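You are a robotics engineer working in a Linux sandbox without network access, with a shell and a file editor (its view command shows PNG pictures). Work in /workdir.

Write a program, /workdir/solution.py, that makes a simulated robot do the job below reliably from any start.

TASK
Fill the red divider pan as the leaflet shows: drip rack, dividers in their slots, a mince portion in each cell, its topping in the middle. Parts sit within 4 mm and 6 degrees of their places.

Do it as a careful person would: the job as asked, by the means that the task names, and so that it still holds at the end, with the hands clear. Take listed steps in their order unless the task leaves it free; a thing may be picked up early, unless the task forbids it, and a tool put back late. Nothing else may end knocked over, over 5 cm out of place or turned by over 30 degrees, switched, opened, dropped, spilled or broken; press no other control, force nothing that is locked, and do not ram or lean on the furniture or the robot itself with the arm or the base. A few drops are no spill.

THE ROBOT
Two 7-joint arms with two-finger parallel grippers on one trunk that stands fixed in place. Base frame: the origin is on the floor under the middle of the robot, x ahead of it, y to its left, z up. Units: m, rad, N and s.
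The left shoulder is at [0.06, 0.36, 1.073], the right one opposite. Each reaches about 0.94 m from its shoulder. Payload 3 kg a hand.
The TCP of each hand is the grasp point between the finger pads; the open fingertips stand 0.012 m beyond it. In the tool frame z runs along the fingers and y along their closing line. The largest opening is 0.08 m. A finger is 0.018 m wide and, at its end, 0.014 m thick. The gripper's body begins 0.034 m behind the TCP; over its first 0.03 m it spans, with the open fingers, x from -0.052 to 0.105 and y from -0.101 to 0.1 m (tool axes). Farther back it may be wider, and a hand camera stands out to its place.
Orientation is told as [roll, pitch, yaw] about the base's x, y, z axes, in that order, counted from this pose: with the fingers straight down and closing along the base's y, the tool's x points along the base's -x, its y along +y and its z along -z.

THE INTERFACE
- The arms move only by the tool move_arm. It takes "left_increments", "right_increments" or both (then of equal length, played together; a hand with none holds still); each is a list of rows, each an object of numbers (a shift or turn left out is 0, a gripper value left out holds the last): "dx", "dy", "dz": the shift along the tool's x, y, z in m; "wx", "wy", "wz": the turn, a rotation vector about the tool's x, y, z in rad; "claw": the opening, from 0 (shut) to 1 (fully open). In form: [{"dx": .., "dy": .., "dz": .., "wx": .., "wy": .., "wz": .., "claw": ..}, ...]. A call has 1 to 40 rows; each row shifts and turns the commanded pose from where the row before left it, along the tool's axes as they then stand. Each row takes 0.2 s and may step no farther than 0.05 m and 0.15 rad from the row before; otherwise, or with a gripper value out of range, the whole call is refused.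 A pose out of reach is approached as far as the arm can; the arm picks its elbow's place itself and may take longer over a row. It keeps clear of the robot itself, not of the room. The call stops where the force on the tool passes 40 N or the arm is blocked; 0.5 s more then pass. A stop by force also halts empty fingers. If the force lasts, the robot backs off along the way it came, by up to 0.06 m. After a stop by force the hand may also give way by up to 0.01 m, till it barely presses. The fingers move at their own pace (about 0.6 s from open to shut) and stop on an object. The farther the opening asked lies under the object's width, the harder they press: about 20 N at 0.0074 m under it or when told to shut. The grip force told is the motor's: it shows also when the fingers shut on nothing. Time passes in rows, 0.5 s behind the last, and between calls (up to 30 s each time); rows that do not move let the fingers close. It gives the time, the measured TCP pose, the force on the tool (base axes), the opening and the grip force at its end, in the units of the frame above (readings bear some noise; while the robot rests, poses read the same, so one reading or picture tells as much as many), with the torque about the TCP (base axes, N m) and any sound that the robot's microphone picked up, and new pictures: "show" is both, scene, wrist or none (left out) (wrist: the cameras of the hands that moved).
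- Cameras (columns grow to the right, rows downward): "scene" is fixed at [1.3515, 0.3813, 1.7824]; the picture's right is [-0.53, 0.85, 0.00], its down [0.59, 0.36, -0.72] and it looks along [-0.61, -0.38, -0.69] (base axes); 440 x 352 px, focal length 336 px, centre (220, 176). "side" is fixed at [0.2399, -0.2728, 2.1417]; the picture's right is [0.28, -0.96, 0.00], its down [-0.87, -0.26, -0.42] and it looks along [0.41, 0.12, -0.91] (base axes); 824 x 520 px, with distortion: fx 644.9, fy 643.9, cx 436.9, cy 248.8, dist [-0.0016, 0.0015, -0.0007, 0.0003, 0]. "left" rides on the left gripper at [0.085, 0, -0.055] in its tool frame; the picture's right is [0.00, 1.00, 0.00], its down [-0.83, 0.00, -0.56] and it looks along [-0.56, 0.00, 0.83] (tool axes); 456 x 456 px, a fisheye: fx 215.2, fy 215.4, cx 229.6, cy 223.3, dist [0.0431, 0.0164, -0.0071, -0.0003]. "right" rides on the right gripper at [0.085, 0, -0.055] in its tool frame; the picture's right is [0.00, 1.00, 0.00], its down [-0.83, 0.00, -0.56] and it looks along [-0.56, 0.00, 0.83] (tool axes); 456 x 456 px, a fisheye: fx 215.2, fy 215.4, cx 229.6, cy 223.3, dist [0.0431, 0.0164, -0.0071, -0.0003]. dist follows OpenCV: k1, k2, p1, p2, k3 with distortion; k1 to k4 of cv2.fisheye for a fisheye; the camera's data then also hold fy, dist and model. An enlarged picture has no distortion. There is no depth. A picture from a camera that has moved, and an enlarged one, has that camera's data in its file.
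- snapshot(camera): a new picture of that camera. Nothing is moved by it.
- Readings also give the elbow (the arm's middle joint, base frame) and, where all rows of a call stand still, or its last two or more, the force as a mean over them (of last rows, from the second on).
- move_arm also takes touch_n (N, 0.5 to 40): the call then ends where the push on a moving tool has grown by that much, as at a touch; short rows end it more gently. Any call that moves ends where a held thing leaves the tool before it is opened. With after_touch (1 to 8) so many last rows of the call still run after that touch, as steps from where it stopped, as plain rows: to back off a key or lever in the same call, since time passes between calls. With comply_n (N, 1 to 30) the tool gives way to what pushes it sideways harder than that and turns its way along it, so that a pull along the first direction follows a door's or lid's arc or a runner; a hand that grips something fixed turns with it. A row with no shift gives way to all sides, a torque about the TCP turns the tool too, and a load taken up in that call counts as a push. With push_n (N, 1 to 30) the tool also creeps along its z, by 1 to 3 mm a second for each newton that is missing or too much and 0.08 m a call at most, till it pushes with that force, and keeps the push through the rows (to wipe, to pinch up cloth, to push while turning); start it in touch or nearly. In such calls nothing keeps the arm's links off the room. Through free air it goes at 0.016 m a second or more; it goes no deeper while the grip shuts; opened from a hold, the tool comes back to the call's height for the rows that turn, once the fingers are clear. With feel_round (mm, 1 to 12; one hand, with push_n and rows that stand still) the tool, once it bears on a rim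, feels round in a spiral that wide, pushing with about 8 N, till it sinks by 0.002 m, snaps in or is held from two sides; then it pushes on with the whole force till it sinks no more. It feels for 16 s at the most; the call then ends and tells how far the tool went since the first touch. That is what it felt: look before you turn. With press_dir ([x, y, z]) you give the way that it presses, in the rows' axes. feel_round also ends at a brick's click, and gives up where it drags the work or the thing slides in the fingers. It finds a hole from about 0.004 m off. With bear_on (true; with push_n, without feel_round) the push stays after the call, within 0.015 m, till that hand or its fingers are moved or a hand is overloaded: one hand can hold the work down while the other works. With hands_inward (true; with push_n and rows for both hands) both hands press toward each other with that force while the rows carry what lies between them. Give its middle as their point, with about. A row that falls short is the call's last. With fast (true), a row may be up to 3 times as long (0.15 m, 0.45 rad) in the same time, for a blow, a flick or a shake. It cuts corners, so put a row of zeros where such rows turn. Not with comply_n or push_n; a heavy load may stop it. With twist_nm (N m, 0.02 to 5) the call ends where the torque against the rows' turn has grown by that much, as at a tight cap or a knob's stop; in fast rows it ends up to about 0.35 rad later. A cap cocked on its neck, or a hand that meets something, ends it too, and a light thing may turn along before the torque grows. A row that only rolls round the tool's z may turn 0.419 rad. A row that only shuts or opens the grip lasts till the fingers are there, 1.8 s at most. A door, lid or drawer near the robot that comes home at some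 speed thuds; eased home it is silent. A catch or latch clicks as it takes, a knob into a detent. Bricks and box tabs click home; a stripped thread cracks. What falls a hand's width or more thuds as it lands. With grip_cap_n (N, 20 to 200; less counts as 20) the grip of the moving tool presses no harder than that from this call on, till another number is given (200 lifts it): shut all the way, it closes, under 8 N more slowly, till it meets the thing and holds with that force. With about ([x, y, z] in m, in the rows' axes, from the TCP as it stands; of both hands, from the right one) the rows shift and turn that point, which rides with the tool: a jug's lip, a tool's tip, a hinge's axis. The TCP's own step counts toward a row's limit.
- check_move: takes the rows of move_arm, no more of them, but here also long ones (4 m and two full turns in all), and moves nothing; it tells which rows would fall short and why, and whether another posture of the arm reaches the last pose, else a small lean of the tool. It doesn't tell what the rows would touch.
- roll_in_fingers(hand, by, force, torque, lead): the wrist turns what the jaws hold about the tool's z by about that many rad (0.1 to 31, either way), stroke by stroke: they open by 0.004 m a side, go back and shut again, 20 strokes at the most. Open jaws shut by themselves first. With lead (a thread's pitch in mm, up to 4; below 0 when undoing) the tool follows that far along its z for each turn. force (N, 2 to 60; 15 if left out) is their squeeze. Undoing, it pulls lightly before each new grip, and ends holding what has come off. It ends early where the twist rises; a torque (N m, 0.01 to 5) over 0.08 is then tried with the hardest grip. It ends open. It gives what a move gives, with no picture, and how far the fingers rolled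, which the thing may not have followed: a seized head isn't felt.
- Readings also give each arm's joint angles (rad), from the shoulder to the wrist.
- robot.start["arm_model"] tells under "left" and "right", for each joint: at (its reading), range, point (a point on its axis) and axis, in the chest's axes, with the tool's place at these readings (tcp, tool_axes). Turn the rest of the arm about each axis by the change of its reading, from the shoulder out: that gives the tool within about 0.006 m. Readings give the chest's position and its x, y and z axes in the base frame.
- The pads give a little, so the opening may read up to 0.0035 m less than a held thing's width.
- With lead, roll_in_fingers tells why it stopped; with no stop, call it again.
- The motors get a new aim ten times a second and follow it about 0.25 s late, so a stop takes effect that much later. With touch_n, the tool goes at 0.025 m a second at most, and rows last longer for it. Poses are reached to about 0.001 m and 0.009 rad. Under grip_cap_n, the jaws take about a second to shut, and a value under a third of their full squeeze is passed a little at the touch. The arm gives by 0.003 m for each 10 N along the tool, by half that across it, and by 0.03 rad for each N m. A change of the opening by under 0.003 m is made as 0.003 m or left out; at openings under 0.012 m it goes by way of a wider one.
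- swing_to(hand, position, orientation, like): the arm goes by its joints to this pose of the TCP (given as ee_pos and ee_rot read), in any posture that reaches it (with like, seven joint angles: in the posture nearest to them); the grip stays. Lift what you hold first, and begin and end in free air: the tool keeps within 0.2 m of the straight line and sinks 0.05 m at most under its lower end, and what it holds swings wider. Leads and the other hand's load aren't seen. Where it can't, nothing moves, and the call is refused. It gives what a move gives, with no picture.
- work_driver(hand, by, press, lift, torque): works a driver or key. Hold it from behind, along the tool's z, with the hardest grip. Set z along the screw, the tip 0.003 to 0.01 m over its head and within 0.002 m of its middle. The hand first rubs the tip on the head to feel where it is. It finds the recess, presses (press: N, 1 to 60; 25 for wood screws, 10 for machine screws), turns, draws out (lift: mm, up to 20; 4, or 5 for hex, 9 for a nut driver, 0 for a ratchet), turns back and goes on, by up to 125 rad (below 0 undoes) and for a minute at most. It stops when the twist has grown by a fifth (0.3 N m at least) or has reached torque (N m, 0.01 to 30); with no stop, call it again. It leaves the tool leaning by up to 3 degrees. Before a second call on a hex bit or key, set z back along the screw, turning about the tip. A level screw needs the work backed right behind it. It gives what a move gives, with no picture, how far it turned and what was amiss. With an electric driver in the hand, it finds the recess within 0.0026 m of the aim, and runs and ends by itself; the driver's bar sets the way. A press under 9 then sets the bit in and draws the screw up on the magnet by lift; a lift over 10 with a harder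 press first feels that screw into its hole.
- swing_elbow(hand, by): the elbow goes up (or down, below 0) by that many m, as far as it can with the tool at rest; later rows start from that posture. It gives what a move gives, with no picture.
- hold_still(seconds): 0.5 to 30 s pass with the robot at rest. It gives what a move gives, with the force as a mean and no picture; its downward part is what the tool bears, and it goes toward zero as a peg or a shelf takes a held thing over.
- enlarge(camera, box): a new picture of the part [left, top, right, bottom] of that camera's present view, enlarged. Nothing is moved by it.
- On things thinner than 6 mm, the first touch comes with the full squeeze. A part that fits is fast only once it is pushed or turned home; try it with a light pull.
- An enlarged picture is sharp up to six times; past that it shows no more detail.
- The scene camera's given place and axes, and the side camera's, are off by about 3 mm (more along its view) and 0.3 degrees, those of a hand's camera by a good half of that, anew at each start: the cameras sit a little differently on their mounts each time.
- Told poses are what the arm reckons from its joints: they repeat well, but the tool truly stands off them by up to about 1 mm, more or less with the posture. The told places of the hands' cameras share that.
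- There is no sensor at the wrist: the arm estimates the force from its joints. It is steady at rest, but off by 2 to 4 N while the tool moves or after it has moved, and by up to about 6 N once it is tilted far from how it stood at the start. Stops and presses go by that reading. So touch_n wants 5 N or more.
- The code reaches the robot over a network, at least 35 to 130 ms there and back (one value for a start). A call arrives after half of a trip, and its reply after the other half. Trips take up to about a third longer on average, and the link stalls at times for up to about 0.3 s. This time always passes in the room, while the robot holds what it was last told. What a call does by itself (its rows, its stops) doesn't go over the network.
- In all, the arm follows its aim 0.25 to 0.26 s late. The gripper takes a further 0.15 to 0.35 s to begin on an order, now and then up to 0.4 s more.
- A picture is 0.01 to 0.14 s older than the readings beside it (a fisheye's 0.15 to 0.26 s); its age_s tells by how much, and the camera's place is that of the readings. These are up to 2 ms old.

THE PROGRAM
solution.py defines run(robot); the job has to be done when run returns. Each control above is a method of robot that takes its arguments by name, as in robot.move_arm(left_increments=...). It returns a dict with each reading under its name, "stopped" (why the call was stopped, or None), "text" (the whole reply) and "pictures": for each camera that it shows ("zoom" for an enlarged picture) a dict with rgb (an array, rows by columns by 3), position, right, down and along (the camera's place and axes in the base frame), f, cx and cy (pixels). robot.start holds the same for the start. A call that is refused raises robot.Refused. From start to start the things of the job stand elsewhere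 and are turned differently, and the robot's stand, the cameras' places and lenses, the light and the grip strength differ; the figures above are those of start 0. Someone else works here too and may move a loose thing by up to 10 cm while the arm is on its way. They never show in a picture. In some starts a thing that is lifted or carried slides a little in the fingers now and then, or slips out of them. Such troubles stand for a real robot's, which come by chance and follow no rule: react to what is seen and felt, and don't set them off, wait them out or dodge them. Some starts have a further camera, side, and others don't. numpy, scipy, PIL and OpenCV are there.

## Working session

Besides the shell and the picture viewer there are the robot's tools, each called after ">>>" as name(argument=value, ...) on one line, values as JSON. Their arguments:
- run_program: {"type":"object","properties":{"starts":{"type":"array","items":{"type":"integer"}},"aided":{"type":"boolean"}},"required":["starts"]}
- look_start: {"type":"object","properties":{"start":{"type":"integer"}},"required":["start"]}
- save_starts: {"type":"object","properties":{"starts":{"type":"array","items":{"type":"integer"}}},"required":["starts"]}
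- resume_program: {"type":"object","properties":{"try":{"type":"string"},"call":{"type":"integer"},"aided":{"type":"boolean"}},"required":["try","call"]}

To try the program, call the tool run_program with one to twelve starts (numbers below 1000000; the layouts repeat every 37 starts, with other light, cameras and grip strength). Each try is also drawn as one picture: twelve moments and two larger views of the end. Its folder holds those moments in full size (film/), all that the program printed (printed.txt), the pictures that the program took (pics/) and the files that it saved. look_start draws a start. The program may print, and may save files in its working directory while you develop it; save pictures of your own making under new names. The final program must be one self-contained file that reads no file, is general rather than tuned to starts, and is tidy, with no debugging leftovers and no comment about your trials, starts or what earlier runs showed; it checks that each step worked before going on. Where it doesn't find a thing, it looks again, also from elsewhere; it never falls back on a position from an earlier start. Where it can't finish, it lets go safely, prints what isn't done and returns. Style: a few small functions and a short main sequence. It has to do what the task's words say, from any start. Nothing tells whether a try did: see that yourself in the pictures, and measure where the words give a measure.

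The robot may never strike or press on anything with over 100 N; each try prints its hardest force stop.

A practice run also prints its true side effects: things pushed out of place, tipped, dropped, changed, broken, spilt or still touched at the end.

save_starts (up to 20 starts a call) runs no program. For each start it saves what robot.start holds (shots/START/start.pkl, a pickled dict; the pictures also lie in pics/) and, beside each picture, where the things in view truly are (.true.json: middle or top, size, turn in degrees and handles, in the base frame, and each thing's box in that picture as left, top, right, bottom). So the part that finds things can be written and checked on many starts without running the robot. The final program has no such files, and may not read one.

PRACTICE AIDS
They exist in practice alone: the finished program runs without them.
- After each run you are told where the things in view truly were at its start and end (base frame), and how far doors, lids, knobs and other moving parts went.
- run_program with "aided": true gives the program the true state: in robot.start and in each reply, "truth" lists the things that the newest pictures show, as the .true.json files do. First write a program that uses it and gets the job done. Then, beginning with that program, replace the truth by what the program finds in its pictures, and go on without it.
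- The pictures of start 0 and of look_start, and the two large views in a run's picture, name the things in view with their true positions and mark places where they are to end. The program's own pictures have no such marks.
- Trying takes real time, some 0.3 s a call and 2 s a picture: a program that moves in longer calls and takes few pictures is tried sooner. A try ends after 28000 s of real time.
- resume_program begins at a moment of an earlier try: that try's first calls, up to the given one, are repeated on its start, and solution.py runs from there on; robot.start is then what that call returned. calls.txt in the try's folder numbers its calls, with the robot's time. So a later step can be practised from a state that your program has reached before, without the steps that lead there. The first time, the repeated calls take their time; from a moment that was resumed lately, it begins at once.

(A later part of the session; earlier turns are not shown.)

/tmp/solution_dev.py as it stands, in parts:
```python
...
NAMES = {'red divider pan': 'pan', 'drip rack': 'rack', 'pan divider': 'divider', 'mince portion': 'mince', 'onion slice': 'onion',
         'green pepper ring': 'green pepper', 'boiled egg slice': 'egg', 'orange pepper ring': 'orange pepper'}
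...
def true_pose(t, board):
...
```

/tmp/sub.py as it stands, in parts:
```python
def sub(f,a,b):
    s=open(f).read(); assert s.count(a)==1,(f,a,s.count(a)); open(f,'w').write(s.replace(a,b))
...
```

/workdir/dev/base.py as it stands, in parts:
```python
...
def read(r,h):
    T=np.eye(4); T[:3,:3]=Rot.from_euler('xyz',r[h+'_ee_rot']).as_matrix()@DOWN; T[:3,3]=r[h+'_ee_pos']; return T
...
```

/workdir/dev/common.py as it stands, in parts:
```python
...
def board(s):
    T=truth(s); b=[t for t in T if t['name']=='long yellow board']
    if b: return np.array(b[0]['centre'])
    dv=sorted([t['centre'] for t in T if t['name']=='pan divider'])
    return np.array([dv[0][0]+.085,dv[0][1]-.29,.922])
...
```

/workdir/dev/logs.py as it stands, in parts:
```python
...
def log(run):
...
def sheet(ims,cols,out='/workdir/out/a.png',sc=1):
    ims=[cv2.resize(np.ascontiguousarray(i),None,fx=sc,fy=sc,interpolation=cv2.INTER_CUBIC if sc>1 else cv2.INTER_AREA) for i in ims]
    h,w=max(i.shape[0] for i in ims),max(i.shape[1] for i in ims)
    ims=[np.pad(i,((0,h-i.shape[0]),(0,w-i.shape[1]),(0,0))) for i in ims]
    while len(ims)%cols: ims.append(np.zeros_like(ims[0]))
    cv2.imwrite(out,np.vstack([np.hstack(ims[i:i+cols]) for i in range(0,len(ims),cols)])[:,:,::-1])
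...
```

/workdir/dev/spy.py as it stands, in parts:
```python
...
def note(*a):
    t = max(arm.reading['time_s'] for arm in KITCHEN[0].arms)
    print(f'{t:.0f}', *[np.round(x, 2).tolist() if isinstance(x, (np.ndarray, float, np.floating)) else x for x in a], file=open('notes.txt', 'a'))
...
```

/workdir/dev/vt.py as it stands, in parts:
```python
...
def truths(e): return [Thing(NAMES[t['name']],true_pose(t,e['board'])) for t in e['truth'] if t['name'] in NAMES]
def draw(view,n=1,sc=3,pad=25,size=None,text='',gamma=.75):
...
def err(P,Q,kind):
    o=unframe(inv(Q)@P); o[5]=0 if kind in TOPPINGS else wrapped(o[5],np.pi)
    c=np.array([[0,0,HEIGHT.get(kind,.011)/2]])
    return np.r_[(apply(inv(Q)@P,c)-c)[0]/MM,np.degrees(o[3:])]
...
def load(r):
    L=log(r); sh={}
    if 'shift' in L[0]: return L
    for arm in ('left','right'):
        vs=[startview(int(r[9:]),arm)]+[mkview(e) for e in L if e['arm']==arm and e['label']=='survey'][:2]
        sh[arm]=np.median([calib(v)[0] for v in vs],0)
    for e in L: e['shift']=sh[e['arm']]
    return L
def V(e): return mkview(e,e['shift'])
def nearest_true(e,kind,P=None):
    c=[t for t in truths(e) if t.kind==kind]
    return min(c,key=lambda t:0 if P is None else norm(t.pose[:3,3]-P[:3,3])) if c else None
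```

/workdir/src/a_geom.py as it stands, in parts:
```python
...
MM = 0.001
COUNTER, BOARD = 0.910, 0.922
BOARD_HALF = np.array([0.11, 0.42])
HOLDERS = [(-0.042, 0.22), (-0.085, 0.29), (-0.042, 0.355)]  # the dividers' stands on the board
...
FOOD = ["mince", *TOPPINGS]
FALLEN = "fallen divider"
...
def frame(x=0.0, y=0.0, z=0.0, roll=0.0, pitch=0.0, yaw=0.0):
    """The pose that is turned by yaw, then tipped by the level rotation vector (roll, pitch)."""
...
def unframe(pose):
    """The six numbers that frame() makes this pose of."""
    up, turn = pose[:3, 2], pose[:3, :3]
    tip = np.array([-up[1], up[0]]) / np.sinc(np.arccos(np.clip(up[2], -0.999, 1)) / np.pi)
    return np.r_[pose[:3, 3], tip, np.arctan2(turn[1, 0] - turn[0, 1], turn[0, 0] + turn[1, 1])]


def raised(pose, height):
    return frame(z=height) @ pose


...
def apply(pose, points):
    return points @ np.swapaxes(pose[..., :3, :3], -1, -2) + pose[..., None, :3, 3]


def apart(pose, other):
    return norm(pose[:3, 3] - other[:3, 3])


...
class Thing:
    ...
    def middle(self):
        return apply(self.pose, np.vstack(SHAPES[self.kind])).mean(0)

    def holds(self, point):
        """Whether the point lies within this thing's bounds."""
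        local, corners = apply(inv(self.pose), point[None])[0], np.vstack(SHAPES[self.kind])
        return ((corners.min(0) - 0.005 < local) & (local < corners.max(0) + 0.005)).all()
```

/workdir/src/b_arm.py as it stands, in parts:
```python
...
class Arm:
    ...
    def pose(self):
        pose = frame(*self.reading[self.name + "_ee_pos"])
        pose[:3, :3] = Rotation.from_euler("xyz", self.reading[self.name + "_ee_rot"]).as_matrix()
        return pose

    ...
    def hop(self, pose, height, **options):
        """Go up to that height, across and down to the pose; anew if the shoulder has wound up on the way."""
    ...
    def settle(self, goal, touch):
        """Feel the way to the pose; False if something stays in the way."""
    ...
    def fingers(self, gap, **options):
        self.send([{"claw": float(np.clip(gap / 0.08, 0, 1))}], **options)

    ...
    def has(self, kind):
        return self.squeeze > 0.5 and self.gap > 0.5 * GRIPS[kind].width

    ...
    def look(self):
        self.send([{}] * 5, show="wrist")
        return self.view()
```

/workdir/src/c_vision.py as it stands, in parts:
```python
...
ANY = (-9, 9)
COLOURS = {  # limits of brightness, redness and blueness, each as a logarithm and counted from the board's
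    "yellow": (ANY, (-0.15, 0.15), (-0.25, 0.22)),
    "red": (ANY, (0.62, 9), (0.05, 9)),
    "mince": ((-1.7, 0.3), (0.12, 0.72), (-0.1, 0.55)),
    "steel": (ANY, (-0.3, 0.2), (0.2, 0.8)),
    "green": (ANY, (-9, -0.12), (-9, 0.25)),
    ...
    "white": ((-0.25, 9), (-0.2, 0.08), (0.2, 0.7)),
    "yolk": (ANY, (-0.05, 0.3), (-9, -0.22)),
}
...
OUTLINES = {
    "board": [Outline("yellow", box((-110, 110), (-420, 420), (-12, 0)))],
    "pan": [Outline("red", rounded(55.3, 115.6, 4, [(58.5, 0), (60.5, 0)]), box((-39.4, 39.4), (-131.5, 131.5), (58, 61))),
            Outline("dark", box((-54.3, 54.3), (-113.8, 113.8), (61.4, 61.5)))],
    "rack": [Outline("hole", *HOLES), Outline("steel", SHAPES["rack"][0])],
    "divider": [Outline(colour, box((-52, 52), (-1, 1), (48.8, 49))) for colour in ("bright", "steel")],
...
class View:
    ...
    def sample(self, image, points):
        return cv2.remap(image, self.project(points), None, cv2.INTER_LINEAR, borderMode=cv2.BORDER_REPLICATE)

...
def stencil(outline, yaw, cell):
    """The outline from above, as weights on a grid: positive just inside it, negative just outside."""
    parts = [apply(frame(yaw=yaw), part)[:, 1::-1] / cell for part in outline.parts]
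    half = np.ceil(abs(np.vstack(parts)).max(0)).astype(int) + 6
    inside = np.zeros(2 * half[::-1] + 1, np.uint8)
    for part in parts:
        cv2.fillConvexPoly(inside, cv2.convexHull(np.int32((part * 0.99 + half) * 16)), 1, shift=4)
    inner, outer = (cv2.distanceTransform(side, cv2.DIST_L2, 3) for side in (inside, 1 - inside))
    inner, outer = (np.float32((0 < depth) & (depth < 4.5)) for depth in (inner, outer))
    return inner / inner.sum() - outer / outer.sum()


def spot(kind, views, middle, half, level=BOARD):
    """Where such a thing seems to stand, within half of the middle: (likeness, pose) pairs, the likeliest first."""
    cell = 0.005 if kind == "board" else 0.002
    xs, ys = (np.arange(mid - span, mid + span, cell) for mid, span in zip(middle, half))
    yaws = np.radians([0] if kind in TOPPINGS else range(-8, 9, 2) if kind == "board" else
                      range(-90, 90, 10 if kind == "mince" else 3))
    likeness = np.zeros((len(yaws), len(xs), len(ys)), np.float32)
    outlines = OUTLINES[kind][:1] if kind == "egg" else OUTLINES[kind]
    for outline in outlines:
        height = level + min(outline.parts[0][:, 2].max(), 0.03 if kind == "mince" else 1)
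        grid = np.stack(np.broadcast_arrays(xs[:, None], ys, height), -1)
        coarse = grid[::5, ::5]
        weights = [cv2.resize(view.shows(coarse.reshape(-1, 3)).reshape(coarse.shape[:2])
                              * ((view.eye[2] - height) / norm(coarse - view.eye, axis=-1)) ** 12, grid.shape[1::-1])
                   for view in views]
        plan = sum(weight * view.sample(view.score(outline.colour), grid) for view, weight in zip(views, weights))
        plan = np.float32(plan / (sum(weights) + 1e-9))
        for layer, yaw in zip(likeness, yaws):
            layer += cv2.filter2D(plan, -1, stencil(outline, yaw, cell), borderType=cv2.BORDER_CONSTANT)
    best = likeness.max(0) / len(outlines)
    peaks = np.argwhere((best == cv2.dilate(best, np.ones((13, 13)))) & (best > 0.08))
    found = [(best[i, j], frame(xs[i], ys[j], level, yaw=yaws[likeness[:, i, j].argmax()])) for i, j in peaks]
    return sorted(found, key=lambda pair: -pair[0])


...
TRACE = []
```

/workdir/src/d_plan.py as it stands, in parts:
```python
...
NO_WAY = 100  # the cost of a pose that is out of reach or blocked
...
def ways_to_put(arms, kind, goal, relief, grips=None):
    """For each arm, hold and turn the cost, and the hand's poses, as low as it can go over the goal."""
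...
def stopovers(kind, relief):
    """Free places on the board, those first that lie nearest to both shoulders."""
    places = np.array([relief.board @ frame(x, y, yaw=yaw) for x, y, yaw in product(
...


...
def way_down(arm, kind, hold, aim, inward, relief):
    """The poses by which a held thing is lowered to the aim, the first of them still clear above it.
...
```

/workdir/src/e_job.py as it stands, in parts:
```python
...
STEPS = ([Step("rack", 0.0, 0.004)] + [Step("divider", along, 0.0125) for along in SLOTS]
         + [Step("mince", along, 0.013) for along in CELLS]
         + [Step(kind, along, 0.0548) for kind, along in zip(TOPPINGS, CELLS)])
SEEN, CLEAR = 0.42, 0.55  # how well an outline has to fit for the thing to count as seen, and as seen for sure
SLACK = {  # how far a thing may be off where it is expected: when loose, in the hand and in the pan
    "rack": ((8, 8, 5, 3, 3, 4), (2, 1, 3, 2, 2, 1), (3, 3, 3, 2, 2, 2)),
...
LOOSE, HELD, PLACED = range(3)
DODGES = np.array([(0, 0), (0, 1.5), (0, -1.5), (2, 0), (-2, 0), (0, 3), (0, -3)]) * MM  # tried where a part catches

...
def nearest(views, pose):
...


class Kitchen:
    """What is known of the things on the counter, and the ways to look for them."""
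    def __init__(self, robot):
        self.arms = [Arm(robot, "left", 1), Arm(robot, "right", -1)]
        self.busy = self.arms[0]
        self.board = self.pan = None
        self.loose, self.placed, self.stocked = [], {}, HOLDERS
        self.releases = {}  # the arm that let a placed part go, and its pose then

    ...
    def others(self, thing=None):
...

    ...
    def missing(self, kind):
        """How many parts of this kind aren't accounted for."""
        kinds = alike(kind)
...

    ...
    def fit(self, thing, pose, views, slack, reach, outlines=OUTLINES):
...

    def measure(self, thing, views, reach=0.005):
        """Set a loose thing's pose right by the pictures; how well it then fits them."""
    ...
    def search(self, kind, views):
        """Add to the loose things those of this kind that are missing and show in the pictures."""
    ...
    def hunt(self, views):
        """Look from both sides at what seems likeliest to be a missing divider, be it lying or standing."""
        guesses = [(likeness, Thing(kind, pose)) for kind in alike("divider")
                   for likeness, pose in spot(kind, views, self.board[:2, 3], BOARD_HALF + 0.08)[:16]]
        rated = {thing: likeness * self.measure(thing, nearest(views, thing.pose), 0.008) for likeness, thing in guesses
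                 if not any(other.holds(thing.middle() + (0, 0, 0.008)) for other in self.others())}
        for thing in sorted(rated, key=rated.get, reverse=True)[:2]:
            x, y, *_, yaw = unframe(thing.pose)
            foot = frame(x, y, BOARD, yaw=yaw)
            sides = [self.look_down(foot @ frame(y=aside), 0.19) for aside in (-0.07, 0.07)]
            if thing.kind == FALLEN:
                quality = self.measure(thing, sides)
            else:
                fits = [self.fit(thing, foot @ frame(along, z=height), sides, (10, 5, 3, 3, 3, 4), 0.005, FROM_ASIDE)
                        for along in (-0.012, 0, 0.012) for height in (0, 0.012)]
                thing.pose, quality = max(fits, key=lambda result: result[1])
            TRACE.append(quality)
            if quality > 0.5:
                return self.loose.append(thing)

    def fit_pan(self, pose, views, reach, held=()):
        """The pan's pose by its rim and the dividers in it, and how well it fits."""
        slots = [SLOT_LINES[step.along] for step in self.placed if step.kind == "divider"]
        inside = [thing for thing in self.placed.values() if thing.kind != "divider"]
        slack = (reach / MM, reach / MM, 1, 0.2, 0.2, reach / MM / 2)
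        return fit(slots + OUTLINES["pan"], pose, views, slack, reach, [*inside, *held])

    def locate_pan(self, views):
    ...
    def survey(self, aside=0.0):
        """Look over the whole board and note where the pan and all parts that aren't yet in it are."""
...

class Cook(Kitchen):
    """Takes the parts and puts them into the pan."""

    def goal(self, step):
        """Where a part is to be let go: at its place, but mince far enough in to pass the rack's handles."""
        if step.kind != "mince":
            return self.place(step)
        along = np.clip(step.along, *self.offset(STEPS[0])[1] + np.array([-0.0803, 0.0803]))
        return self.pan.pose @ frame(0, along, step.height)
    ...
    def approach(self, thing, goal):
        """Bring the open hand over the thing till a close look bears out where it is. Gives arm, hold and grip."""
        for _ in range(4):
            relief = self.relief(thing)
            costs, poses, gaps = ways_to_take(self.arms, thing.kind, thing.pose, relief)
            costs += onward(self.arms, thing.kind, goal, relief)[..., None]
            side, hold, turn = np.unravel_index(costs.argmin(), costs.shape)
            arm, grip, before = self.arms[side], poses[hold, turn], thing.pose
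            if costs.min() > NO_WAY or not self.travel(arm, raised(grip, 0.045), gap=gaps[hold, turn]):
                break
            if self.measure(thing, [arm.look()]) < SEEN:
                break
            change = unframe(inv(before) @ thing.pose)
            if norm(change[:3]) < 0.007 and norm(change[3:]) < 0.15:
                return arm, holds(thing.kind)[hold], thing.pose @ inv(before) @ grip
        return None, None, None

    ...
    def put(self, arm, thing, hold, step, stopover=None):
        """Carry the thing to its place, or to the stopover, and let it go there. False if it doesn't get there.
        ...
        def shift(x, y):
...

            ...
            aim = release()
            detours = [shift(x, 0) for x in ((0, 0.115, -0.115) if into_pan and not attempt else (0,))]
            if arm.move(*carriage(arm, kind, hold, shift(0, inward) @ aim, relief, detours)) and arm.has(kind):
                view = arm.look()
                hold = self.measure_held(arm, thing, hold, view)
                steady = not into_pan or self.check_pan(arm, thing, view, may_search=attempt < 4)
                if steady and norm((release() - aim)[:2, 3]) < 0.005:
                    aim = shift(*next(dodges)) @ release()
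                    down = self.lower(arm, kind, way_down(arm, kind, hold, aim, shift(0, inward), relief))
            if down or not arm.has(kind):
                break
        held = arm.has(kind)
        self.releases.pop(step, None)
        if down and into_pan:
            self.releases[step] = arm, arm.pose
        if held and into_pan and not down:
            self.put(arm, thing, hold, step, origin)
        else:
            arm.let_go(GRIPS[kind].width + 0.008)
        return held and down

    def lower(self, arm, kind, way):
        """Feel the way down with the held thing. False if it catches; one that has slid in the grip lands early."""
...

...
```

```bash
cd /workdir; sed -n 8,24p runs/043_start95/notes.txt | cut -c1-170; cat > /tmp/e.py <<'EOF'
exec(open('/workdir/dev/vt.py').read())
L=load('043_start104'); ims=[]
for i in (41,46,91):
    e=L[i]; v=V(e); T=nearest_true(e,'egg'); P=[p for k,p in e['things'] if k=='egg'][0]
    TRACE.clear(); Q,q=fit(OUTLINES['egg'],P,[v],(8,8,2,3,3,8),.005)
    ims.append(draw(v,2,size=400,text=f'{i} {q:.2f}'))
    pts=apply(Q,np.array([[[.015*np.cos(a),.015*np.sin(a),.0105] for a in np.arange(6)]]))
    print(v.sample(v.tones,pts)[0]); pts=apply(Q,np.array([[[.026*np.cos(a),.026*np.sin(a),.005] for a in np.arange(6)]])); print('out',v.sample(v.tones,pts)[0])
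sheet(ims,3)
EOF
python /tmp/e.py; grep -h " pre " runs/04[13]*/notes.txt runs/03*/notes.txt | awk '{k=$4; q=$5; if ($5 !~ /^[0-9]/) {k=$4$5; q=$6}; if (q<0.5) print k,q,$0}' | sort | cut -c1-120 | awk '{print $1,$2,$(NF-6),$(NF-5),$(NF-4)}' | column -c 200
```

```text
88 PUT 8 rack 0 0.84 [1.2, -0.6, 0.3] [-0.0, 0.0, 0.0] true [1.1, 0.9, 0.0] 0 0
93 pre 9 divider 0.63 err[-0.2, 1.4, 0.5] tilt 0/0 yaw -0.2
96 pinch left 1.9 36.5 lean [-40.0, -0.0, -90.0]
103 held 10 None [-0.0, -0.0, -0.0] [-0.0, 0.0, 0.0] err[0.2, 2.7, 2.0] tilt 0/0 yaw 0.0
103 pan True 0.71 [0.0, 0.0] err[1.1, -0.4, 0.0] tilt 0/0 yaw -0.8
108 STOP  the force on the tool changed by  [823.9, 37.2, 1032.1] 1.5 36.5
109 STOP  the force on the tool changed by  [824.0, 38.4, 1030.1] 1.5 37.2
110 STOP  the force on the tool changed by  [823.4, 38.5, 1029.2] 1.5 36.8
110 BLOCKED divider [-0.11, -5.1, 40.5]
113 held 11 None [0.0, 0.0, -0.0] [0.0, -0.0, 0.0] err[0.2, -0.1, 2.4] tilt 1/8 yaw 0.4
118 PAN False None [4.14, -4.05] err[0.2, 0.5, 0.0] tilt 0/0 yaw -0.7
124 held 13 None [-0.0, 0.0, 0.0] [0.0, 0.0, -0.0] err[0.2, -0.3, 2.7] tilt 0/7 yaw 0.2
124 pan True 0.7 [0.16, -0.93] err[0.4, -0.4, 0.0] tilt 0/0 yaw -1.6
132 STOP  the force on the tool changed by  [828.7, 37.4, 1011.7] 1.9 37.2
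133 STOP  the force on the tool changed by  [828.7, 37.5, 1011.5] 1.9 37.1
133 BLOCKED divider [-0.64, -0.43, 22.8]
136 held 14 None [-0.0, -0.0, -0.0] [-0.0, 0.0, 0.0] err[0.4, -7.9, 0.8] tilt 0/28 yaw -0.6
[[ 0.82 -0.15  0.55]
 [ 0.91 -0.16  0.56]
 [ 0.9  -0.16  0.56]
 [ 0.84 -0.15  0.55]
 [ 0.79 -0.15  0.55]
 [ 0.75 -0.15  0.55]]
out [[-0.61  0.07 -0.13]
 [ 0.34 -0.1   0.48]
 [ 0.5  -0.09  0.47]
 [ 0.66 -0.15  0.56]
 [ 0.37 -0.12  0.49]
 [ 0.17 -0.08  0.44]]
[[ 0.84 -0.15  0.55]
 [ 0.9  -0.16  0.56]
 [ 0.89 -0.16  0.56]
 [ 0.83 -0.14  0.53]
 [ 0.79 -0.15  0.55]
 [ 0.75 -0.15  0.55]]
out [[-0.64  0.05 -0.1 ]
 [ 0.33 -0.09  0.48]
 [ 0.5  -0.09  0.47]
 [ 0.77 -0.13  0.52]
 [ 0.48 -0.1   0.49]
 [ 0.17 -0.08  0.44]]
[[ 0.88 -0.15  0.55]
 [ 0.95 -0.16  0.56]
 [ 0.92 -0.16  0.55]
 [ 0.88 -0.15  0.55]
 [ 0.83 -0.15  0.55]
 [ 0.8  -0.15  0.55]]
out [[-0.65  0.06 -0.15]
 [ 0.39 -0.1   0.47]
 [ 0.51 -0.09  0.46]
 [ 0.67 -0.15  0.55]
 [ 0.37 -0.12  0.49]
 [ 0.21 -0.08  0.45]]bash: column: command not found
```

View /workdir/out/a.png

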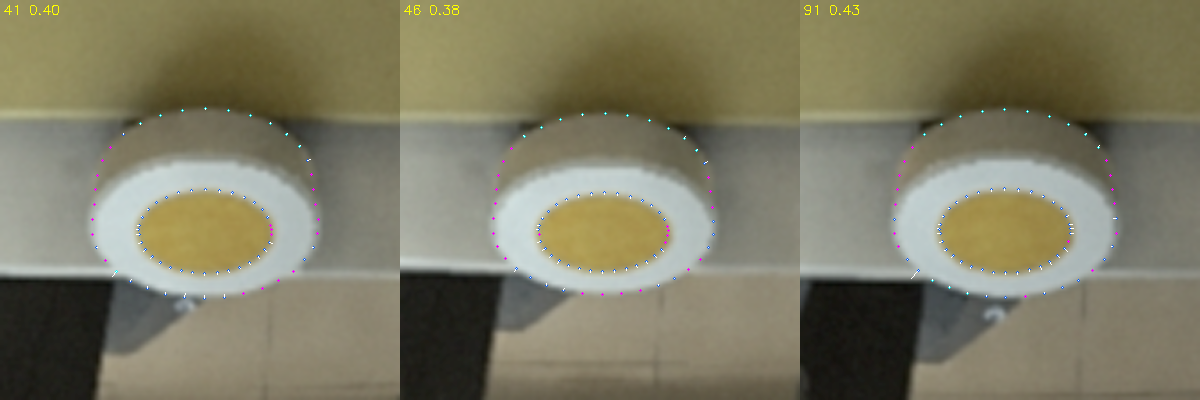

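```bash
cd /workdir; cat > dev/t_egg.py <<'EOF'
exec(open('/workdir/dev/vt.py').read())
import glob
VAR={'old':COLOURS['yolk'],'mid':(ANY,(-0.1,0.35),(-9,0.0)),'wide':(ANY,(-0.1,0.35),(-9,0.2))}
Q={k:[] for k in VAR}; S={k:[] for k in VAR}; E={k:[] for k in VAR}
for d in sorted(glob.glob('runs/04[13]_start*')):
    r=d[5:]; L=load(r)
    ap=[e for e in L if e['label']=='approach' and e['kind']=='egg'][:1]
    i=[i for i,e in enumerate(L) if e['label']=='survey'][0]
    sv=L[i:i+4]; board=L[i+4]['board']; T=[t for e in sv for t in truths(e) if t.kind=='egg']
    for k,c in VAR.items():
        COLOURS['yolk']=c
        for e in ap:
            P=[p for kk,p in e['things'] if kk=='egg']; t=nearest_true(e,'egg')
            if P and t and apart(P[0],t.pose)<.01:
                TRACE.clear(); R,q=fit(OUTLINES['egg'],P[0],[V(e)],(8,8,2,3,3,8),.005); Q[k].append(q); E[k].append(norm(R[:2,3]-t.pose[:2,3])/MM)
        if T:
            f=spot('egg',[V(e) for e in sv],board[:2,3],BOARD_HALF+.13)
            good=[l for l,p in f if norm((p-T[0].pose)[:2,3])<.015]; bad=[l for l,p in f if norm((p-T[0].pose)[:2,3])>=.015]
            S[k].append((max(good+[0]),max(bad+[0]),sum(b>max(good+[0]) for b in bad)))
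for k in VAR:
    s=np.array(S[k]); print(k,'q',np.percentile(Q[k],[0,10,50]),'err',np.percentile(E[k],[50,90,100]),'spot true',np.percentile(s[:,0],[0,10,50]),'false',np.percentile(s[:,1],[50,90,100]),'rank',s[:,2].max(),(s[:,2]>0).sum())
EOF
time python dev/t_egg.py;  grep -h " pre " runs/04[13]*/notes.txt runs/03[5-9]*/notes.txt | awk '{k=$4; q=$5; if ($5 !~ /^[0-9]/) {k=$4$5; q=$6}; if (q<0.52) print k,q,$0}' | sort | sed 's/ [0-9]* pre.*err/ /' | cut -c1-60 | paste - - -
```

```text
old q [0.4  0.59 0.75] err [1.73 2.71 5.23] spot true [0.   0.25 0.39] false [0.35 0.39 0.41] rank 10.0 8
mid q [0.6  0.62 0.77] err [1.73 2.75 5.22] spot true [0.   0.36 0.51] false [0.47 0.51 0.62] rank 37.0 11
wide q [0.6  0.62 0.77] err [1.74 2.74 5.21] spot true [0.   0.48 0.69] false [0.54 0.59 0.63] rank 55.0 7
egg 0.38 [0.8, 1.3, -0.3] tilt 19/20 yaw 0.0	egg 0.38 [1.2, 1.6, 0.1] tilt 20/20 yaw 0.0	egg 0.39 [1.2, 1.8, 0.0] tilt 20/20 yaw 0.0
egg 0.39 [0.6, 2.4, -0.7] tilt 19/20 yaw 0.0	egg 0.4 [0.9, 1.5, -0.1] tilt 19/20 yaw 0.0	egg 0.4 [0.9, 1.3, -0.1] tilt 19/20 yaw 0.0
egg 0.4 [1.4, 1.7, -0.0] tilt 19/20 yaw 0.0	egg 0.4 [1.1, 1.5, -0.1] tilt 20/20 yaw 0.0	egg 0.4 [0.9, 1.4, -0.1] tilt 19/20 yaw 0.0
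egg 0.4 [1.2, 1.5, -0.1] tilt 19/20 yaw 0.0	egg 0.43 [0.8, 1.5, -0.3] tilt 19/20 yaw 0.0	egg 0.49 [-0.5, 0.0, -0.4] tilt 26/26 yaw 0.0
fallendivider 0.2 [71.7, -268.5, -48.0] tilt 0/0 yaw -1.7	fallendivider 0.33 [72.0, -407.9, -43.8] tilt 4/0 yaw -1.6	fallendivider 0.35 [177.4, -460.9, -27.6] tilt 16/0 yaw 0.2
mince 0.04 [28.5, 57.4, -0.0] tilt 0/0 yaw 6.2	mince 0.05 [21.7, -71.8, 0.0] tilt 0/0 yaw -7.8	mince 0.07 [12.8, -72.4, -0.0] tilt 0/0 yaw -3.9
mince 0.12 [57.3, 11.1, -0.1] tilt 0/0 yaw -2.5	mince 0.18 [160.0, -414.4, -66.9] tilt 0/0 yaw -56.9	mince 0.22 [162.4, -418.7, -67.0] tilt 0/0 yaw -57.6
onion 0.44 [-0.5, 1.9, 0.3] tilt 0/0 yaw 0.0	onion 0.45 [2.9, 3.4, 0.4] tilt 2/0 yaw 0.0	onion 0.5 [-2.0, 2.3, 0.3] tilt 0/0 yaw 0.0
onion 0.51 [-0.8, 1.5, 0.2] tilt 0/0 yaw 0.0	rack 0.46 [20.5, -17.9, 0.0] tilt 0/0 yaw 0.3	
real	0m53.040s
user	0m48.229s
sys	0m5.379s
```

```bash
cd /workdir; python - <<'EOF'
import glob,re,numpy as np,collections
R=collections.defaultdict(list)
for f in sorted(glob.glob('runs/0[234]*/notes.txt')):
    if int(f[5:8])<24: continue
    for l in open(f):
        m=re.match(r'\d+ pre (\d+) (\D+) ([\d.]+) err(\[.*?\])',l)
        if m:
            e=np.linalg.norm(eval(m.group(4))[:2]); R[m.group(2),e<8].append(float(m.group(3)))
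            if e>=8 and float(m.group(3))>.33: print(f,l.strip())
for k in sorted(R): print(k,len(R[k]),np.percentile(R[k],[0,1,5,50,95,100]).round(2))
EOF
cat > dev/t_egg2.py <<'EOF'
exec(open('/workdir/dev/vt.py').read())
import glob
VAR={'old':COLOURS['yolk'],'wide':(ANY,(-0.1,0.35),(-9,0.2))}
S={k:[] for k in VAR}
for d in sorted(glob.glob('runs/04[013]_start*')+glob.glob('runs/03[0-6]_start*')):
    r=d[5:]
    if not glob.glob(d+'/log.pks'): continue
    L=load(r)
    i=[i for i,e in enumerate(L) if e['label']=='survey']
    if not i or len(L)<i[0]+5: continue
    i=i[0]; sv=L[i:i+4]; board=L[i+4]['board']; T=[t for e in sv for t in truths(e) if t.kind=='egg']
    if not T: continue
    for k,c in VAR.items():
        COLOURS['yolk']=c; views=[V(e) for e in sv]
        K=Kitchen.__new__(Kitchen); K.board=board; K.placed={}; K.pan=None; K.loose=[Thing(kk,p) for kk,p in L[i+4]['things'] if kk not in('egg','onion')]
        good=bad=0; gq=0
        for l,p in spot('egg',views,board[:2,3],BOARD_HALF+.13)[:6]:
            t=Thing('egg',p); TRACE.clear()
            if any(o.holds(t.middle()) for o in K.others() if o.kind!='rack'): continue
            q=K.measure(t,nearest(views,p),.008); astray=abs(apply(inv(board),t.middle()[None])[0,:2])-BOARD_HALF-.03
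            rate=l*q-norm(astray.clip(0))
            if norm((t.pose-T[0].pose)[:2,3])<.012: good=max(good,rate); gq=max(gq,q)
            elif q>SEEN: bad=max(bad,rate)
        S[k].append((good,bad,gq))
        if good-bad<.08 or gq<.5: print(r,k,np.round([good,bad,gq],2))
for k in VAR:
    s=np.array(S[k]); print(k,len(s),'true',np.percentile(s[:,0],[0,5,10,50]),'false',np.percentile(s[:,1],[50,90,100]),'q',np.percentile(s[:,2],[0,5,10,50]))
EOF
time python dev/t_egg2.py
```

```text
runs/028_start63/notes.txt 664 pre 53 divider 0.39 err[-65.7, 278.3, -12.4] tilt 0/0 yaw -89.7
runs/032_start77/notes.txt 239 pre 21 divider 0.6 err[21.5, 50.1, 0.6] tilt 0/0 yaw -24.4
runs/032_start77/notes.txt 291 pre 26 divider 0.63 err[22.7, 49.4, 0.4] tilt 0/0 yaw -24.7
runs/032_start77/notes.txt 378 pre 36 divider 0.6 err[21.2, 49.4, 0.6] tilt 0/0 yaw -24.0
runs/032_start77/notes.txt 431 pre 41 divider 0.54 err[23.5, 49.3, 0.5] tilt 0/0 yaw -25.2
runs/032_start77/notes.txt 515 pre 51 divider 0.6 err[21.5, 49.5, 0.5] tilt 0/0 yaw -24.5
runs/032_start77/notes.txt 568 pre 56 divider 0.56 err[23.4, 49.9, 0.4] tilt 0/0 yaw -25.7
runs/032_start78/notes.txt 194 pre 21 divider 0.63 err[-0.9, 26.2, -11.6] tilt 0/0 yaw 0.6
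runs/032_start79/notes.txt 173 pre 18 divider 0.69 err[-0.2, 15.1, -11.3] tilt 0/0 yaw 0.1
runs/041_start85/notes.txt 66 pre 6 rack 0.46 err[20.5, -17.9, 0.0] tilt 0/0 yaw 0.3
runs/043_start95/notes.txt 394 pre 40 fallen divider 0.35 err[177.4, -460.9, -27.6] tilt 16/0 yaw 0.2
runs/043_start98/notes.txt 83 pre 9 divider 0.52 err[43.1, -19.7, 0.7] tilt 0/0 yaw 0.2
('divider', np.False_) 10 [0.39 0.4  0.45 0.6  0.66 0.69]
('divider', np.True_) 107 [0.58 0.58 0.61 0.7  0.76 0.79]
('egg', np.True_) 42 [0.38 0.38 0.39 0.72 0.91 0.93]
('fallen divider', np.False_) 3 [0.2  0.2  0.21 0.33 0.35 0.35]
('fallen divider', np.True_) 55 [0.52 0.58 0.7  0.89 0.95 0.97]
('green pepper', np.True_) 29 [0.67 0.68 0.73 0.83 0.89 0.89]
('mince', np.False_) 6 [0.04 0.04 0.04 0.1  0.21 0.22]
('mince', np.True_) 162 [0.68 0.71 0.75 0.83 0.91 0.93]
('onion', np.False_) 2 [0.05 0.05 0.06 0.16 0.25 0.26]
('onion', np.True_) 35 [0.44 0.44 0.48 0.67 0.85 0.89]
('orange pepper', np.True_) 34 [0.53 0.55 0.61 0.76 0.82 0.86]
('rack', np.False_) 2 [0.12 0.12 0.14 0.29 0.44 0.46]
('rack', np.True_) 40 [0.74 0.75 0.78 0.88 0.91 0.91]
041_start83 old [0 0 0]
041_start83 wide [0 0 0]
043_start104 old [0.12 0.   0.48]
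old 40 true [0.   0.12 0.14 0.36] false [0. 0. 0.] q [0.   0.52 0.55 0.7 ]
wide 40 true [0.   0.29 0.29 0.59] false [0. 0. 0.] q [0.   0.57 0.59 0.71]
real	3m6.981s
user	2m56.110s
sys	0m11.398s
```

```bash
cd /workdir; python - <<'EOF'
import glob,re,numpy as np
n=0
for f in sorted(glob.glob('runs/0[1234]*/notes.txt')):
    if int(f[5:8])<18 or f[5:8]=='042': continue
    seq=[];lean=''
    for l in open(f):
        w=l.split()
        if w[1]=='pinch' and not seq: lean=l[l.index('lean'):].strip()
        if w[1]=='held': last=re.search(r'err.*',l); last=last.group(0) if last else ''
        if w[1]=='BLOCKED' and w[2]=='divider': seq.append(f"{eval(l[l.index('['):])[2]:.0f}(t{re.search(r'tilt [0-9]+/([0-9]+)',last).group(1) if last else '?'})" + (last.split(' tilt')[0] if not seq else ''))
        if w[1] in('PUT','BAD') and w[3]=='divider':
            n+=1
            if seq: print(f[5:-10],lean,' '.join(seq),'->',w[1],l[l.index('true'):].strip() if 'true' in l else ''); seq=[]
print(n)
EOF
```

```text
018_start52 lean [0.0, -0.0, -90.0] 49(t0)err[0.0, 3.5, -0.9] 49(t0) 48(t0) 34(t0) -> BAD true [1.0, -0.1, 0.0] 0 0
018_start54 lean [0.0, 0.0, -90.0] 23(t0)err[-0.8, 0.0, -1.4] -> BAD true [-0.0, 0.0, 21.0] 3 0
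018_start58 lean [-40.0, -0.0, -90.0] 17(t1)err[0.1, 1.1, 2.4] 21(t1) 16(t3) 19(t3) -> BAD true [2.0, 3.5, 47.0] 2 0
018_start58 lean [-30.0, -0.0, -90.0] 24(t1)err[-0.0, 3.0, 0.1] 24(t0) 34(t1) 22(t0) -> BAD true [1.7, 15.5, 26.0] 85 36
018_start58 lean [-30.0, 0.0, -90.0] 13(t0)err[-0.3, 2.7, -0.0] 15(t0) 22(t1) 14(t1) -> BAD true [3.6, 14.4, 26.0] 65 35
019_start41 lean [-0.0, -0.0, -89.0] 45(t0)err[0.7, 1.0, 0.2] -> PUT true [1.0, 0.5, 0.0] 0 0
019_start41 lean [0.0, 0.0, -90.0] 46(t0)err[-0.3, 0.8, 0.6] -> PUT true [0.0, 0.0, 0.0] 0 -1
021_start56 lean [-0.0, -0.0, -89.0] 45(t0)err[-1.0, 0.1, -0.9] 46(t0) -> PUT true [2.0, -0.5, 0.0] 0 0
021_start61 lean [-10.0, -0.0, -90.0] 45(t0)err[-0.7, -2.0, -0.2] 45(t1) 44(t0) 43(t2) 40(t7) 37(t11) 37(t13) -> BAD true [11.0, -2.7, 26.0] 38 2
021_start62 lean [-0.0, 0.0, -90.0] 10(t1)err[0.0, 0.8, 9.6] 9(t0) 9(t1) 10(t0) 9(t1) 9(t0) 56(t1) -> BAD true [-2.0, -2.5, 47.0] 2 0
021_start63 lean [0.0, -0.0, -90.0] 46(t0)err[-1.7, -0.5, 0.2] -> PUT true [1.0, 1.0, 0.0] 0 0
021_start63 lean [-10.0, 0.0, -90.0] 46(t0)err[-1.4, 0.0, -0.8] 46(t1) 45(t1) 40(t1) 31(t13) 21(t20) 24(t32) -> BAD true [12.0, -3.7, 26.0] 39 0
021_start64 lean [-0.0, 0.0, -89.0] 46(t0)err[-1.7, 0.4, -0.6] 46(t0) 44(t0) 45(t0) -> PUT true [-0.9, 0.5, 0.0] 0 0
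021_start64 lean [-0.0, 0.0, -90.0] 45(t0)err[-0.3, -0.2, -0.6] 46(t0) -> PUT true [1.0, 0.0, 0.0] 0 0
021_start64 lean [-0.0, 0.0, -90.0] 45(t0)err[-0.7, 0.8, 0.1] 45(t0) 46(t0) 46(t0) -> PUT true [-0.1, 0.5, 0.0] 0 0
032_start78 lean [0.0, -0.0, -89.0] 35(t0)err[0.7, 27.1, -13.0] 33(t2) 26(t3) 22(t14) 18(t17) 14(t24) -> BAD true [-20.9, 0.8, 28.0] 45 1
032_start79 lean [0.0, -0.0, -86.0] 19(t0)err[-15.6, 0.5, -11.4] -> BAD true [16.0, 0.6, 26.0] 39 0
039_start79 lean [-0.0, 0.0, -90.0] 46(t0)err[-0.9, -0.4, 1.9] 45(t3) -> PUT true [0.8, 0.5, 0.0] 0 0
041_start94 lean [0.0, -0.0, -90.0] 43(t0)err[1.8, -0.3, 0.8] 23(t7) 42(t5) 42(t8) 30(t8) 28(t23) 29(t26) 29(t27) 28(t26) 28(t26) 16(t25) 27(t25) 27(t24) 26(t24) 26(t23) -> BAD true [-41.6, 124.8, -1.0] 6 -4
041_start94 lean [1.0, 5.0, -90.0] 42(t1)err[0.2, -0.1, 0.6] 24(t7) 22(t6) -> PUT true [0.5, -1.2, 0.0] 0 0
043_start95 lean [-40.0, -0.0, -90.0] 40(t0)err[0.2, 2.7, 2.0] 23(t7) 24(t28) 23(t28) 25(t28) 27(t28) 23(t28) 16(t2) 19(t0) 19(t0) -> BAD true [-244.1, -88.8, -13.0] 0 -3
455
```

```bash
cd /workdir; cat dev/sub.py; cat > /tmp/ed.py <<'EOF'
exec(open('dev/sub.py').read())
sub(C,'"yolk": (ANY, (-0.05, 0.3), (-9, -0.22)),','"yolk": (ANY, (-0.1, 0.35), (-9, 0.2)),')
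sub(C,'''    return inner / inner.sum() - outer / outer.sum()
''','''    ramp = np.linspace(0, 2, inside.shape[1]) if outline.colour == "yellow" else 1  # food may hide the board's right end
    return (inner / inner.sum() - outer / outer.sum()) * np.float32(ramp)
''')
sub(C,'def spot(kind, views, middle, half, level=BOARD):','def spot(kind, views, middle, half):')
sub(C,'height = level + min(','height = BOARD + min(')
sub(C,'frame(xs[i], ys[j], level, yaw','frame(xs[i], ys[j], BOARD, yaw')
sub(J,'''SEEN, CLEAR = 0.42, 0.55  # how well an outline has to fit for the thing to count as seen, and as seen for sure
''','''FAINT, SEEN, CLEAR = 0.33, 0.42, 0.55  # how well an outline has to fit for the thing to count as seen so
''')
sub(J,'''            if self.measure(thing, [arm.look()]) < SEEN:
                break
''','''            if self.measure(thing, [arm.look()]) < (FAINT if thing.kind in FOOD else CLEAR if thing.kind == "rack" else SEEN):
                break
''')
sub(J,'''DODGES = np.array([(0, 0), (0, 1.5), (0, -1.5), (2, 0), (-2, 0), (0, 3), (0, -3)]) * MM  # tried where a part catches''',
'''DODGES = np.array([(0, 0), (1, 1), (-1, -1), (-1, 1), (1, -1), (0, 2), (0, -2)]) * 1.5 * MM  # for a part that catches''')
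sub(J,'''        """The pan's pose by its rim and the dividers in it, and how well it fits."""''',
'''        """The pan's pose by its rim and the dividers in it, and how well it fits. A handle may pass for the rim."""''')
sub(J,'''        return fit(slots + OUTLINES["pan"], pose, views, slack, reach, [*inside, *held])
''','''        fits = [(*fit(slots + OUTLINES["pan"], pose @ frame(y=y), views, slack, reach, [*inside, *held]), abs(y))
                for y in (0, -0.018, 0.018)]
        return max(fits, key=lambda result: result[1] - 3 * result[2])[:2]
''')
sub(J,'''        self.loose, self.placed, self.stocked = [], {}, HOLDERS
''','''        self.loose, self.placed, self.stocked, self.returned = [], {}, HOLDERS, []
''')
sub(J,'''        rated = {thing: likeness''','''        guesses, self.returned = guesses + [(1, thing) for thing in self.returned if thing.kind == "divider"], []
        rated = {thing: likeness''')
sub(J,'''                    down = self.lower(arm, kind, way_down(arm, kind, hold, aim, shift(0, inward), relief))
''','''                    down = self.lower(arm, kind, way_down(arm, kind, hold, aim, shift(0, inward), relief))
                    if kind == "divider" and not down and arm.has(kind):
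                        hold = straighten(arm, hold, relief)
''')
sub(J,'''            self.put(arm, thing, hold, step, origin)
''','''            self.put(arm, thing, hold, step, origin)
            self.returned = [Thing(kind, origin)]
''')
sub(J,'''class Cook(Kitchen):''','''def straighten(arm, hold, relief):
    """Stand a held divider on the board, which squares it in the fingers. Gives the hold as the touch tells it."""
    ways = [ways_to_put([arm], "divider", place, relief, hold[None]) for place in stopovers(FALLEN, relief)[:150:5]]
    costs, poses = min(ways, key=lambda way: way[0].min())
    pose = poses[0, costs.argmin()]
    if costs.min() > NO_WAY or not arm.hop(raised(pose, 0.03), 0.2):
        return hold
    arm.settle(raised(pose, -0.012), 8)
    slid = (arm.pose[2, 3] - pose[2, 3]) / pose[2, 2]
    return hold @ frame(z=slid) if abs(slid) < 0.011 else hold


class Cook(Kitchen):''')
EOF
python /tmp/ed.py; cat >> dev/spy.py <<'EOF'
plain_straighten = straighten
def straighten(arm, hold, relief):
    h = plain_straighten(arm, hold, relief); note('STRAIGHTEN', (inv(hold) @ h)[2, 3] / MM, arm.pose[:3, 3] * 1000); return h
EOF
cat > dev/t_survey.py <<'EOF'
exec(open('/workdir/dev/vt.py').read())
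import glob,collections
R=collections.defaultdict(list); BE=[]
plain=Kitchen.measure
for d in sorted(glob.glob('runs/04[13]_start*')+glob.glob('runs/03[0-6]_start*')+glob.glob('runs/02[4-8]_start*')):
    r=d[5:]
    if not glob.glob(d+'/log.pks'): continue
    L=load(r)
    i=[i for i,e in enumerate(L) if e['label']=='survey']
    if not i or len(L)<i[0]+5 or L[0]['label']!='find_board': continue
    i=i[0]; sv=L[i:i+4]; TRACE.clear()
    K=Kitchen.__new__(Kitchen); K.placed={}; K.pan=None; K.loose=[]; K.releases={}; K.stocked=HOLDERS; K.returned=[]; K.busy=namedtuple('A','side')(1)
    f=spot('board',[V(e) for e in L[:i]],(.65,.1),(.35,.7)); K.board=f[0][1]; b0=K.board; it=iter(sv); K.look_down=lambda *a,**k:V(next(it)); K.hunt=lambda v:None
    Q={}
    def m(thing,views,reach=.005):
        TRACE.clear(); Q[thing]=plain(K,thing,views,reach); return Q[thing]
    K.measure=m; K.survey()
    T=[Thing(NAMES[t['name']],true_pose(t,K.board)) for e in sv for t in e['truth'] if t['name'] in NAMES]
    bad=[]
    for t in K.others():
        e=min(norm((t.pose-u.pose)[:2,3]) for u in T if u.kind==t.kind)/MM
        R[t.kind].append((Q.get(t,1),e))
        if e>9: bad.append((t.kind,round(e)))
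    BE.append((f[0][0],*(b0-K.board)[:2,3]/MM))
    miss={s.kind for s in STEPS if K.missing(s.kind)}
    if bad or miss: print(r,'missing',miss,'bad',bad,flush=True)
for k,r in R.items():
    r=np.array(r); print(k,len(r),'q',np.percentile(r[:,0],[0,2,10,50]),'err',np.percentile(r[:,1],[50,90,100]))
print('board first',np.percentile(BE,[0,5,50,95,100],axis=0))
EOF
time python dev/t_survey.py
```

```text
def sub(f,a,b):
    s=open(f).read(); assert s.count(a)==1,(f,a,s.count(a)); open(f,'w').write(s.replace(a,b))
A,B,C,D,J=('/workdir/src/%s.py'%n for n in ('a_geom','b_arm','c_vision','d_plan','e_job'))
041_start89 missing {'divider'} bad [('divider', 12)]
Still running in the background as job /tmp/bash_jobs.1000/f41a6fc25534 (pid 11410).
```

```bash
cd /workdir; cat /tmp/bash_jobs.1000/f41a6fc25534/stdout /tmp/bash_jobs.1000/f41a6fc25534/stderr | tail -20; head -4 runs/041_start89/notes.txt; cat > /tmp/b.py <<'EOF'
exec(open('/workdir/dev/vt.py').read())
L=load('041_start89'); views=[V(e) for e in L[2:6]]
print(unframe(L[6]['board']), [t for e in L[:8] for t in e['truth'] if 'board' in t['name']][:1])
f=spot('board',[V(e) for e in L[:2]],(.65,.1),(.35,.7)); print([(round(l,3),unframe(p)) for l,p in f[:3]])
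f=spot('board',views,f[0][1][:2,3],BOARD_HALF+.1); print([(round(l,3),unframe(p)) for l,p in f[:3]])
TRACE.clear(); P,q=fit(OUTLINES['board'],f[0][1],views,(10,10,1,.2,.2,2)); print(unframe(P),q)
sheet([draw(v,1,sc=1,pad=400) for v in views],4)
EOF
python /tmp/b.py
```

```text
    s=open(f).read(); assert s.count(a)==1,(f,a,s.count(a)); open(f,'w').write(s.replace(a,b))
A,B,C,D,J=('/workdir/src/%s.py'%n for n in ('a_geom','b_arm','c_vision','d_plan','e_job'))
041_start89 missing {'divider'} bad [('divider', 12)]
pan 34 q [1. 1. 1. 1.] err [0.9  1.5  2.57]
divider 100 q [0.5  0.52 0.55 0.66] err [ 0.85  1.76 12.47]
rack 34 q [0.65 0.66 0.7  0.89] err [1.   1.52 2.37]
mince 136 q [0.64 0.69 0.73 0.78] err [1.08 2.17 4.11]
green pepper 34 q [0.73 0.78 0.85 0.9 ] err [1.17 2.23 3.7 ]
orange pepper 34 q [0.57 0.67 0.74 0.82] err [1.42 3.16 4.14]
egg 34 q [0.5  0.54 0.59 0.68] err [1.23 2.38 6.3 ]
onion 34 q [0.6  0.61 0.64 0.76] err [1.95 3.05 4.87]
board first [[   0.43   -7.   -107.42]
 [   0.44   -6.77   -2.24]
 [   0.48   -1.64   -0.1 ]
 [   0.58   -0.14    1.41]
 [   0.59    1.15    3.75]]

real	10m6.802s
user	9m58.649s
sys	0m9.351s
22 SURVEY 5 missing []
22    orange pepper err[1.8, -1.9, -1.6] tilt 34/22 yaw 0.0
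51 pre 6 rack 0.89 err[-1.1, -1.6, -0.1] tilt 0/0 yaw -0.1
55 pinch left 7.8 24.6 lean [-0.0, 0.0, 0.0]
[ 0.77  0.21  0.92 -0.    0.   -0.  ] [{'name': 'long yellow board', 'centre': [0.765, 0.21, 0.922], 'size': [0.84, 0.22, 0.024], 'yaw': -90.0, 'tilt': 0, 'foot_top_z': [0.91, 0.934]}]
[(np.float32(0.487), array([ 0.76, -0.02,  0.92, -0.  ,  0.  ,  0.  ])), (np.float32(0.484), array([ 0.76,  0.21,  0.92, -0.  ,  0.  ,  0.  ])), (np.float32(0.445), array([ 0.76,  0.04,  0.92, -0.  ,  0.  ,  0.  ]))]
[(np.float32(0.531), array([ 0.77,  0.08,  0.92, -0.  ,  0.  ,  0.  ])), (np.float32(0.45), array([ 0.77, -0.29,  0.92, -0.  ,  0.  ,  0.  ])), (np.float32(0.442), array([ 0.77, -0.02,  0.92, -0.  ,  0.  ,  0.  ]))]
[ 0.77  0.09  0.92 -0.    0.   -0.  ] 0.5023966193294893
```

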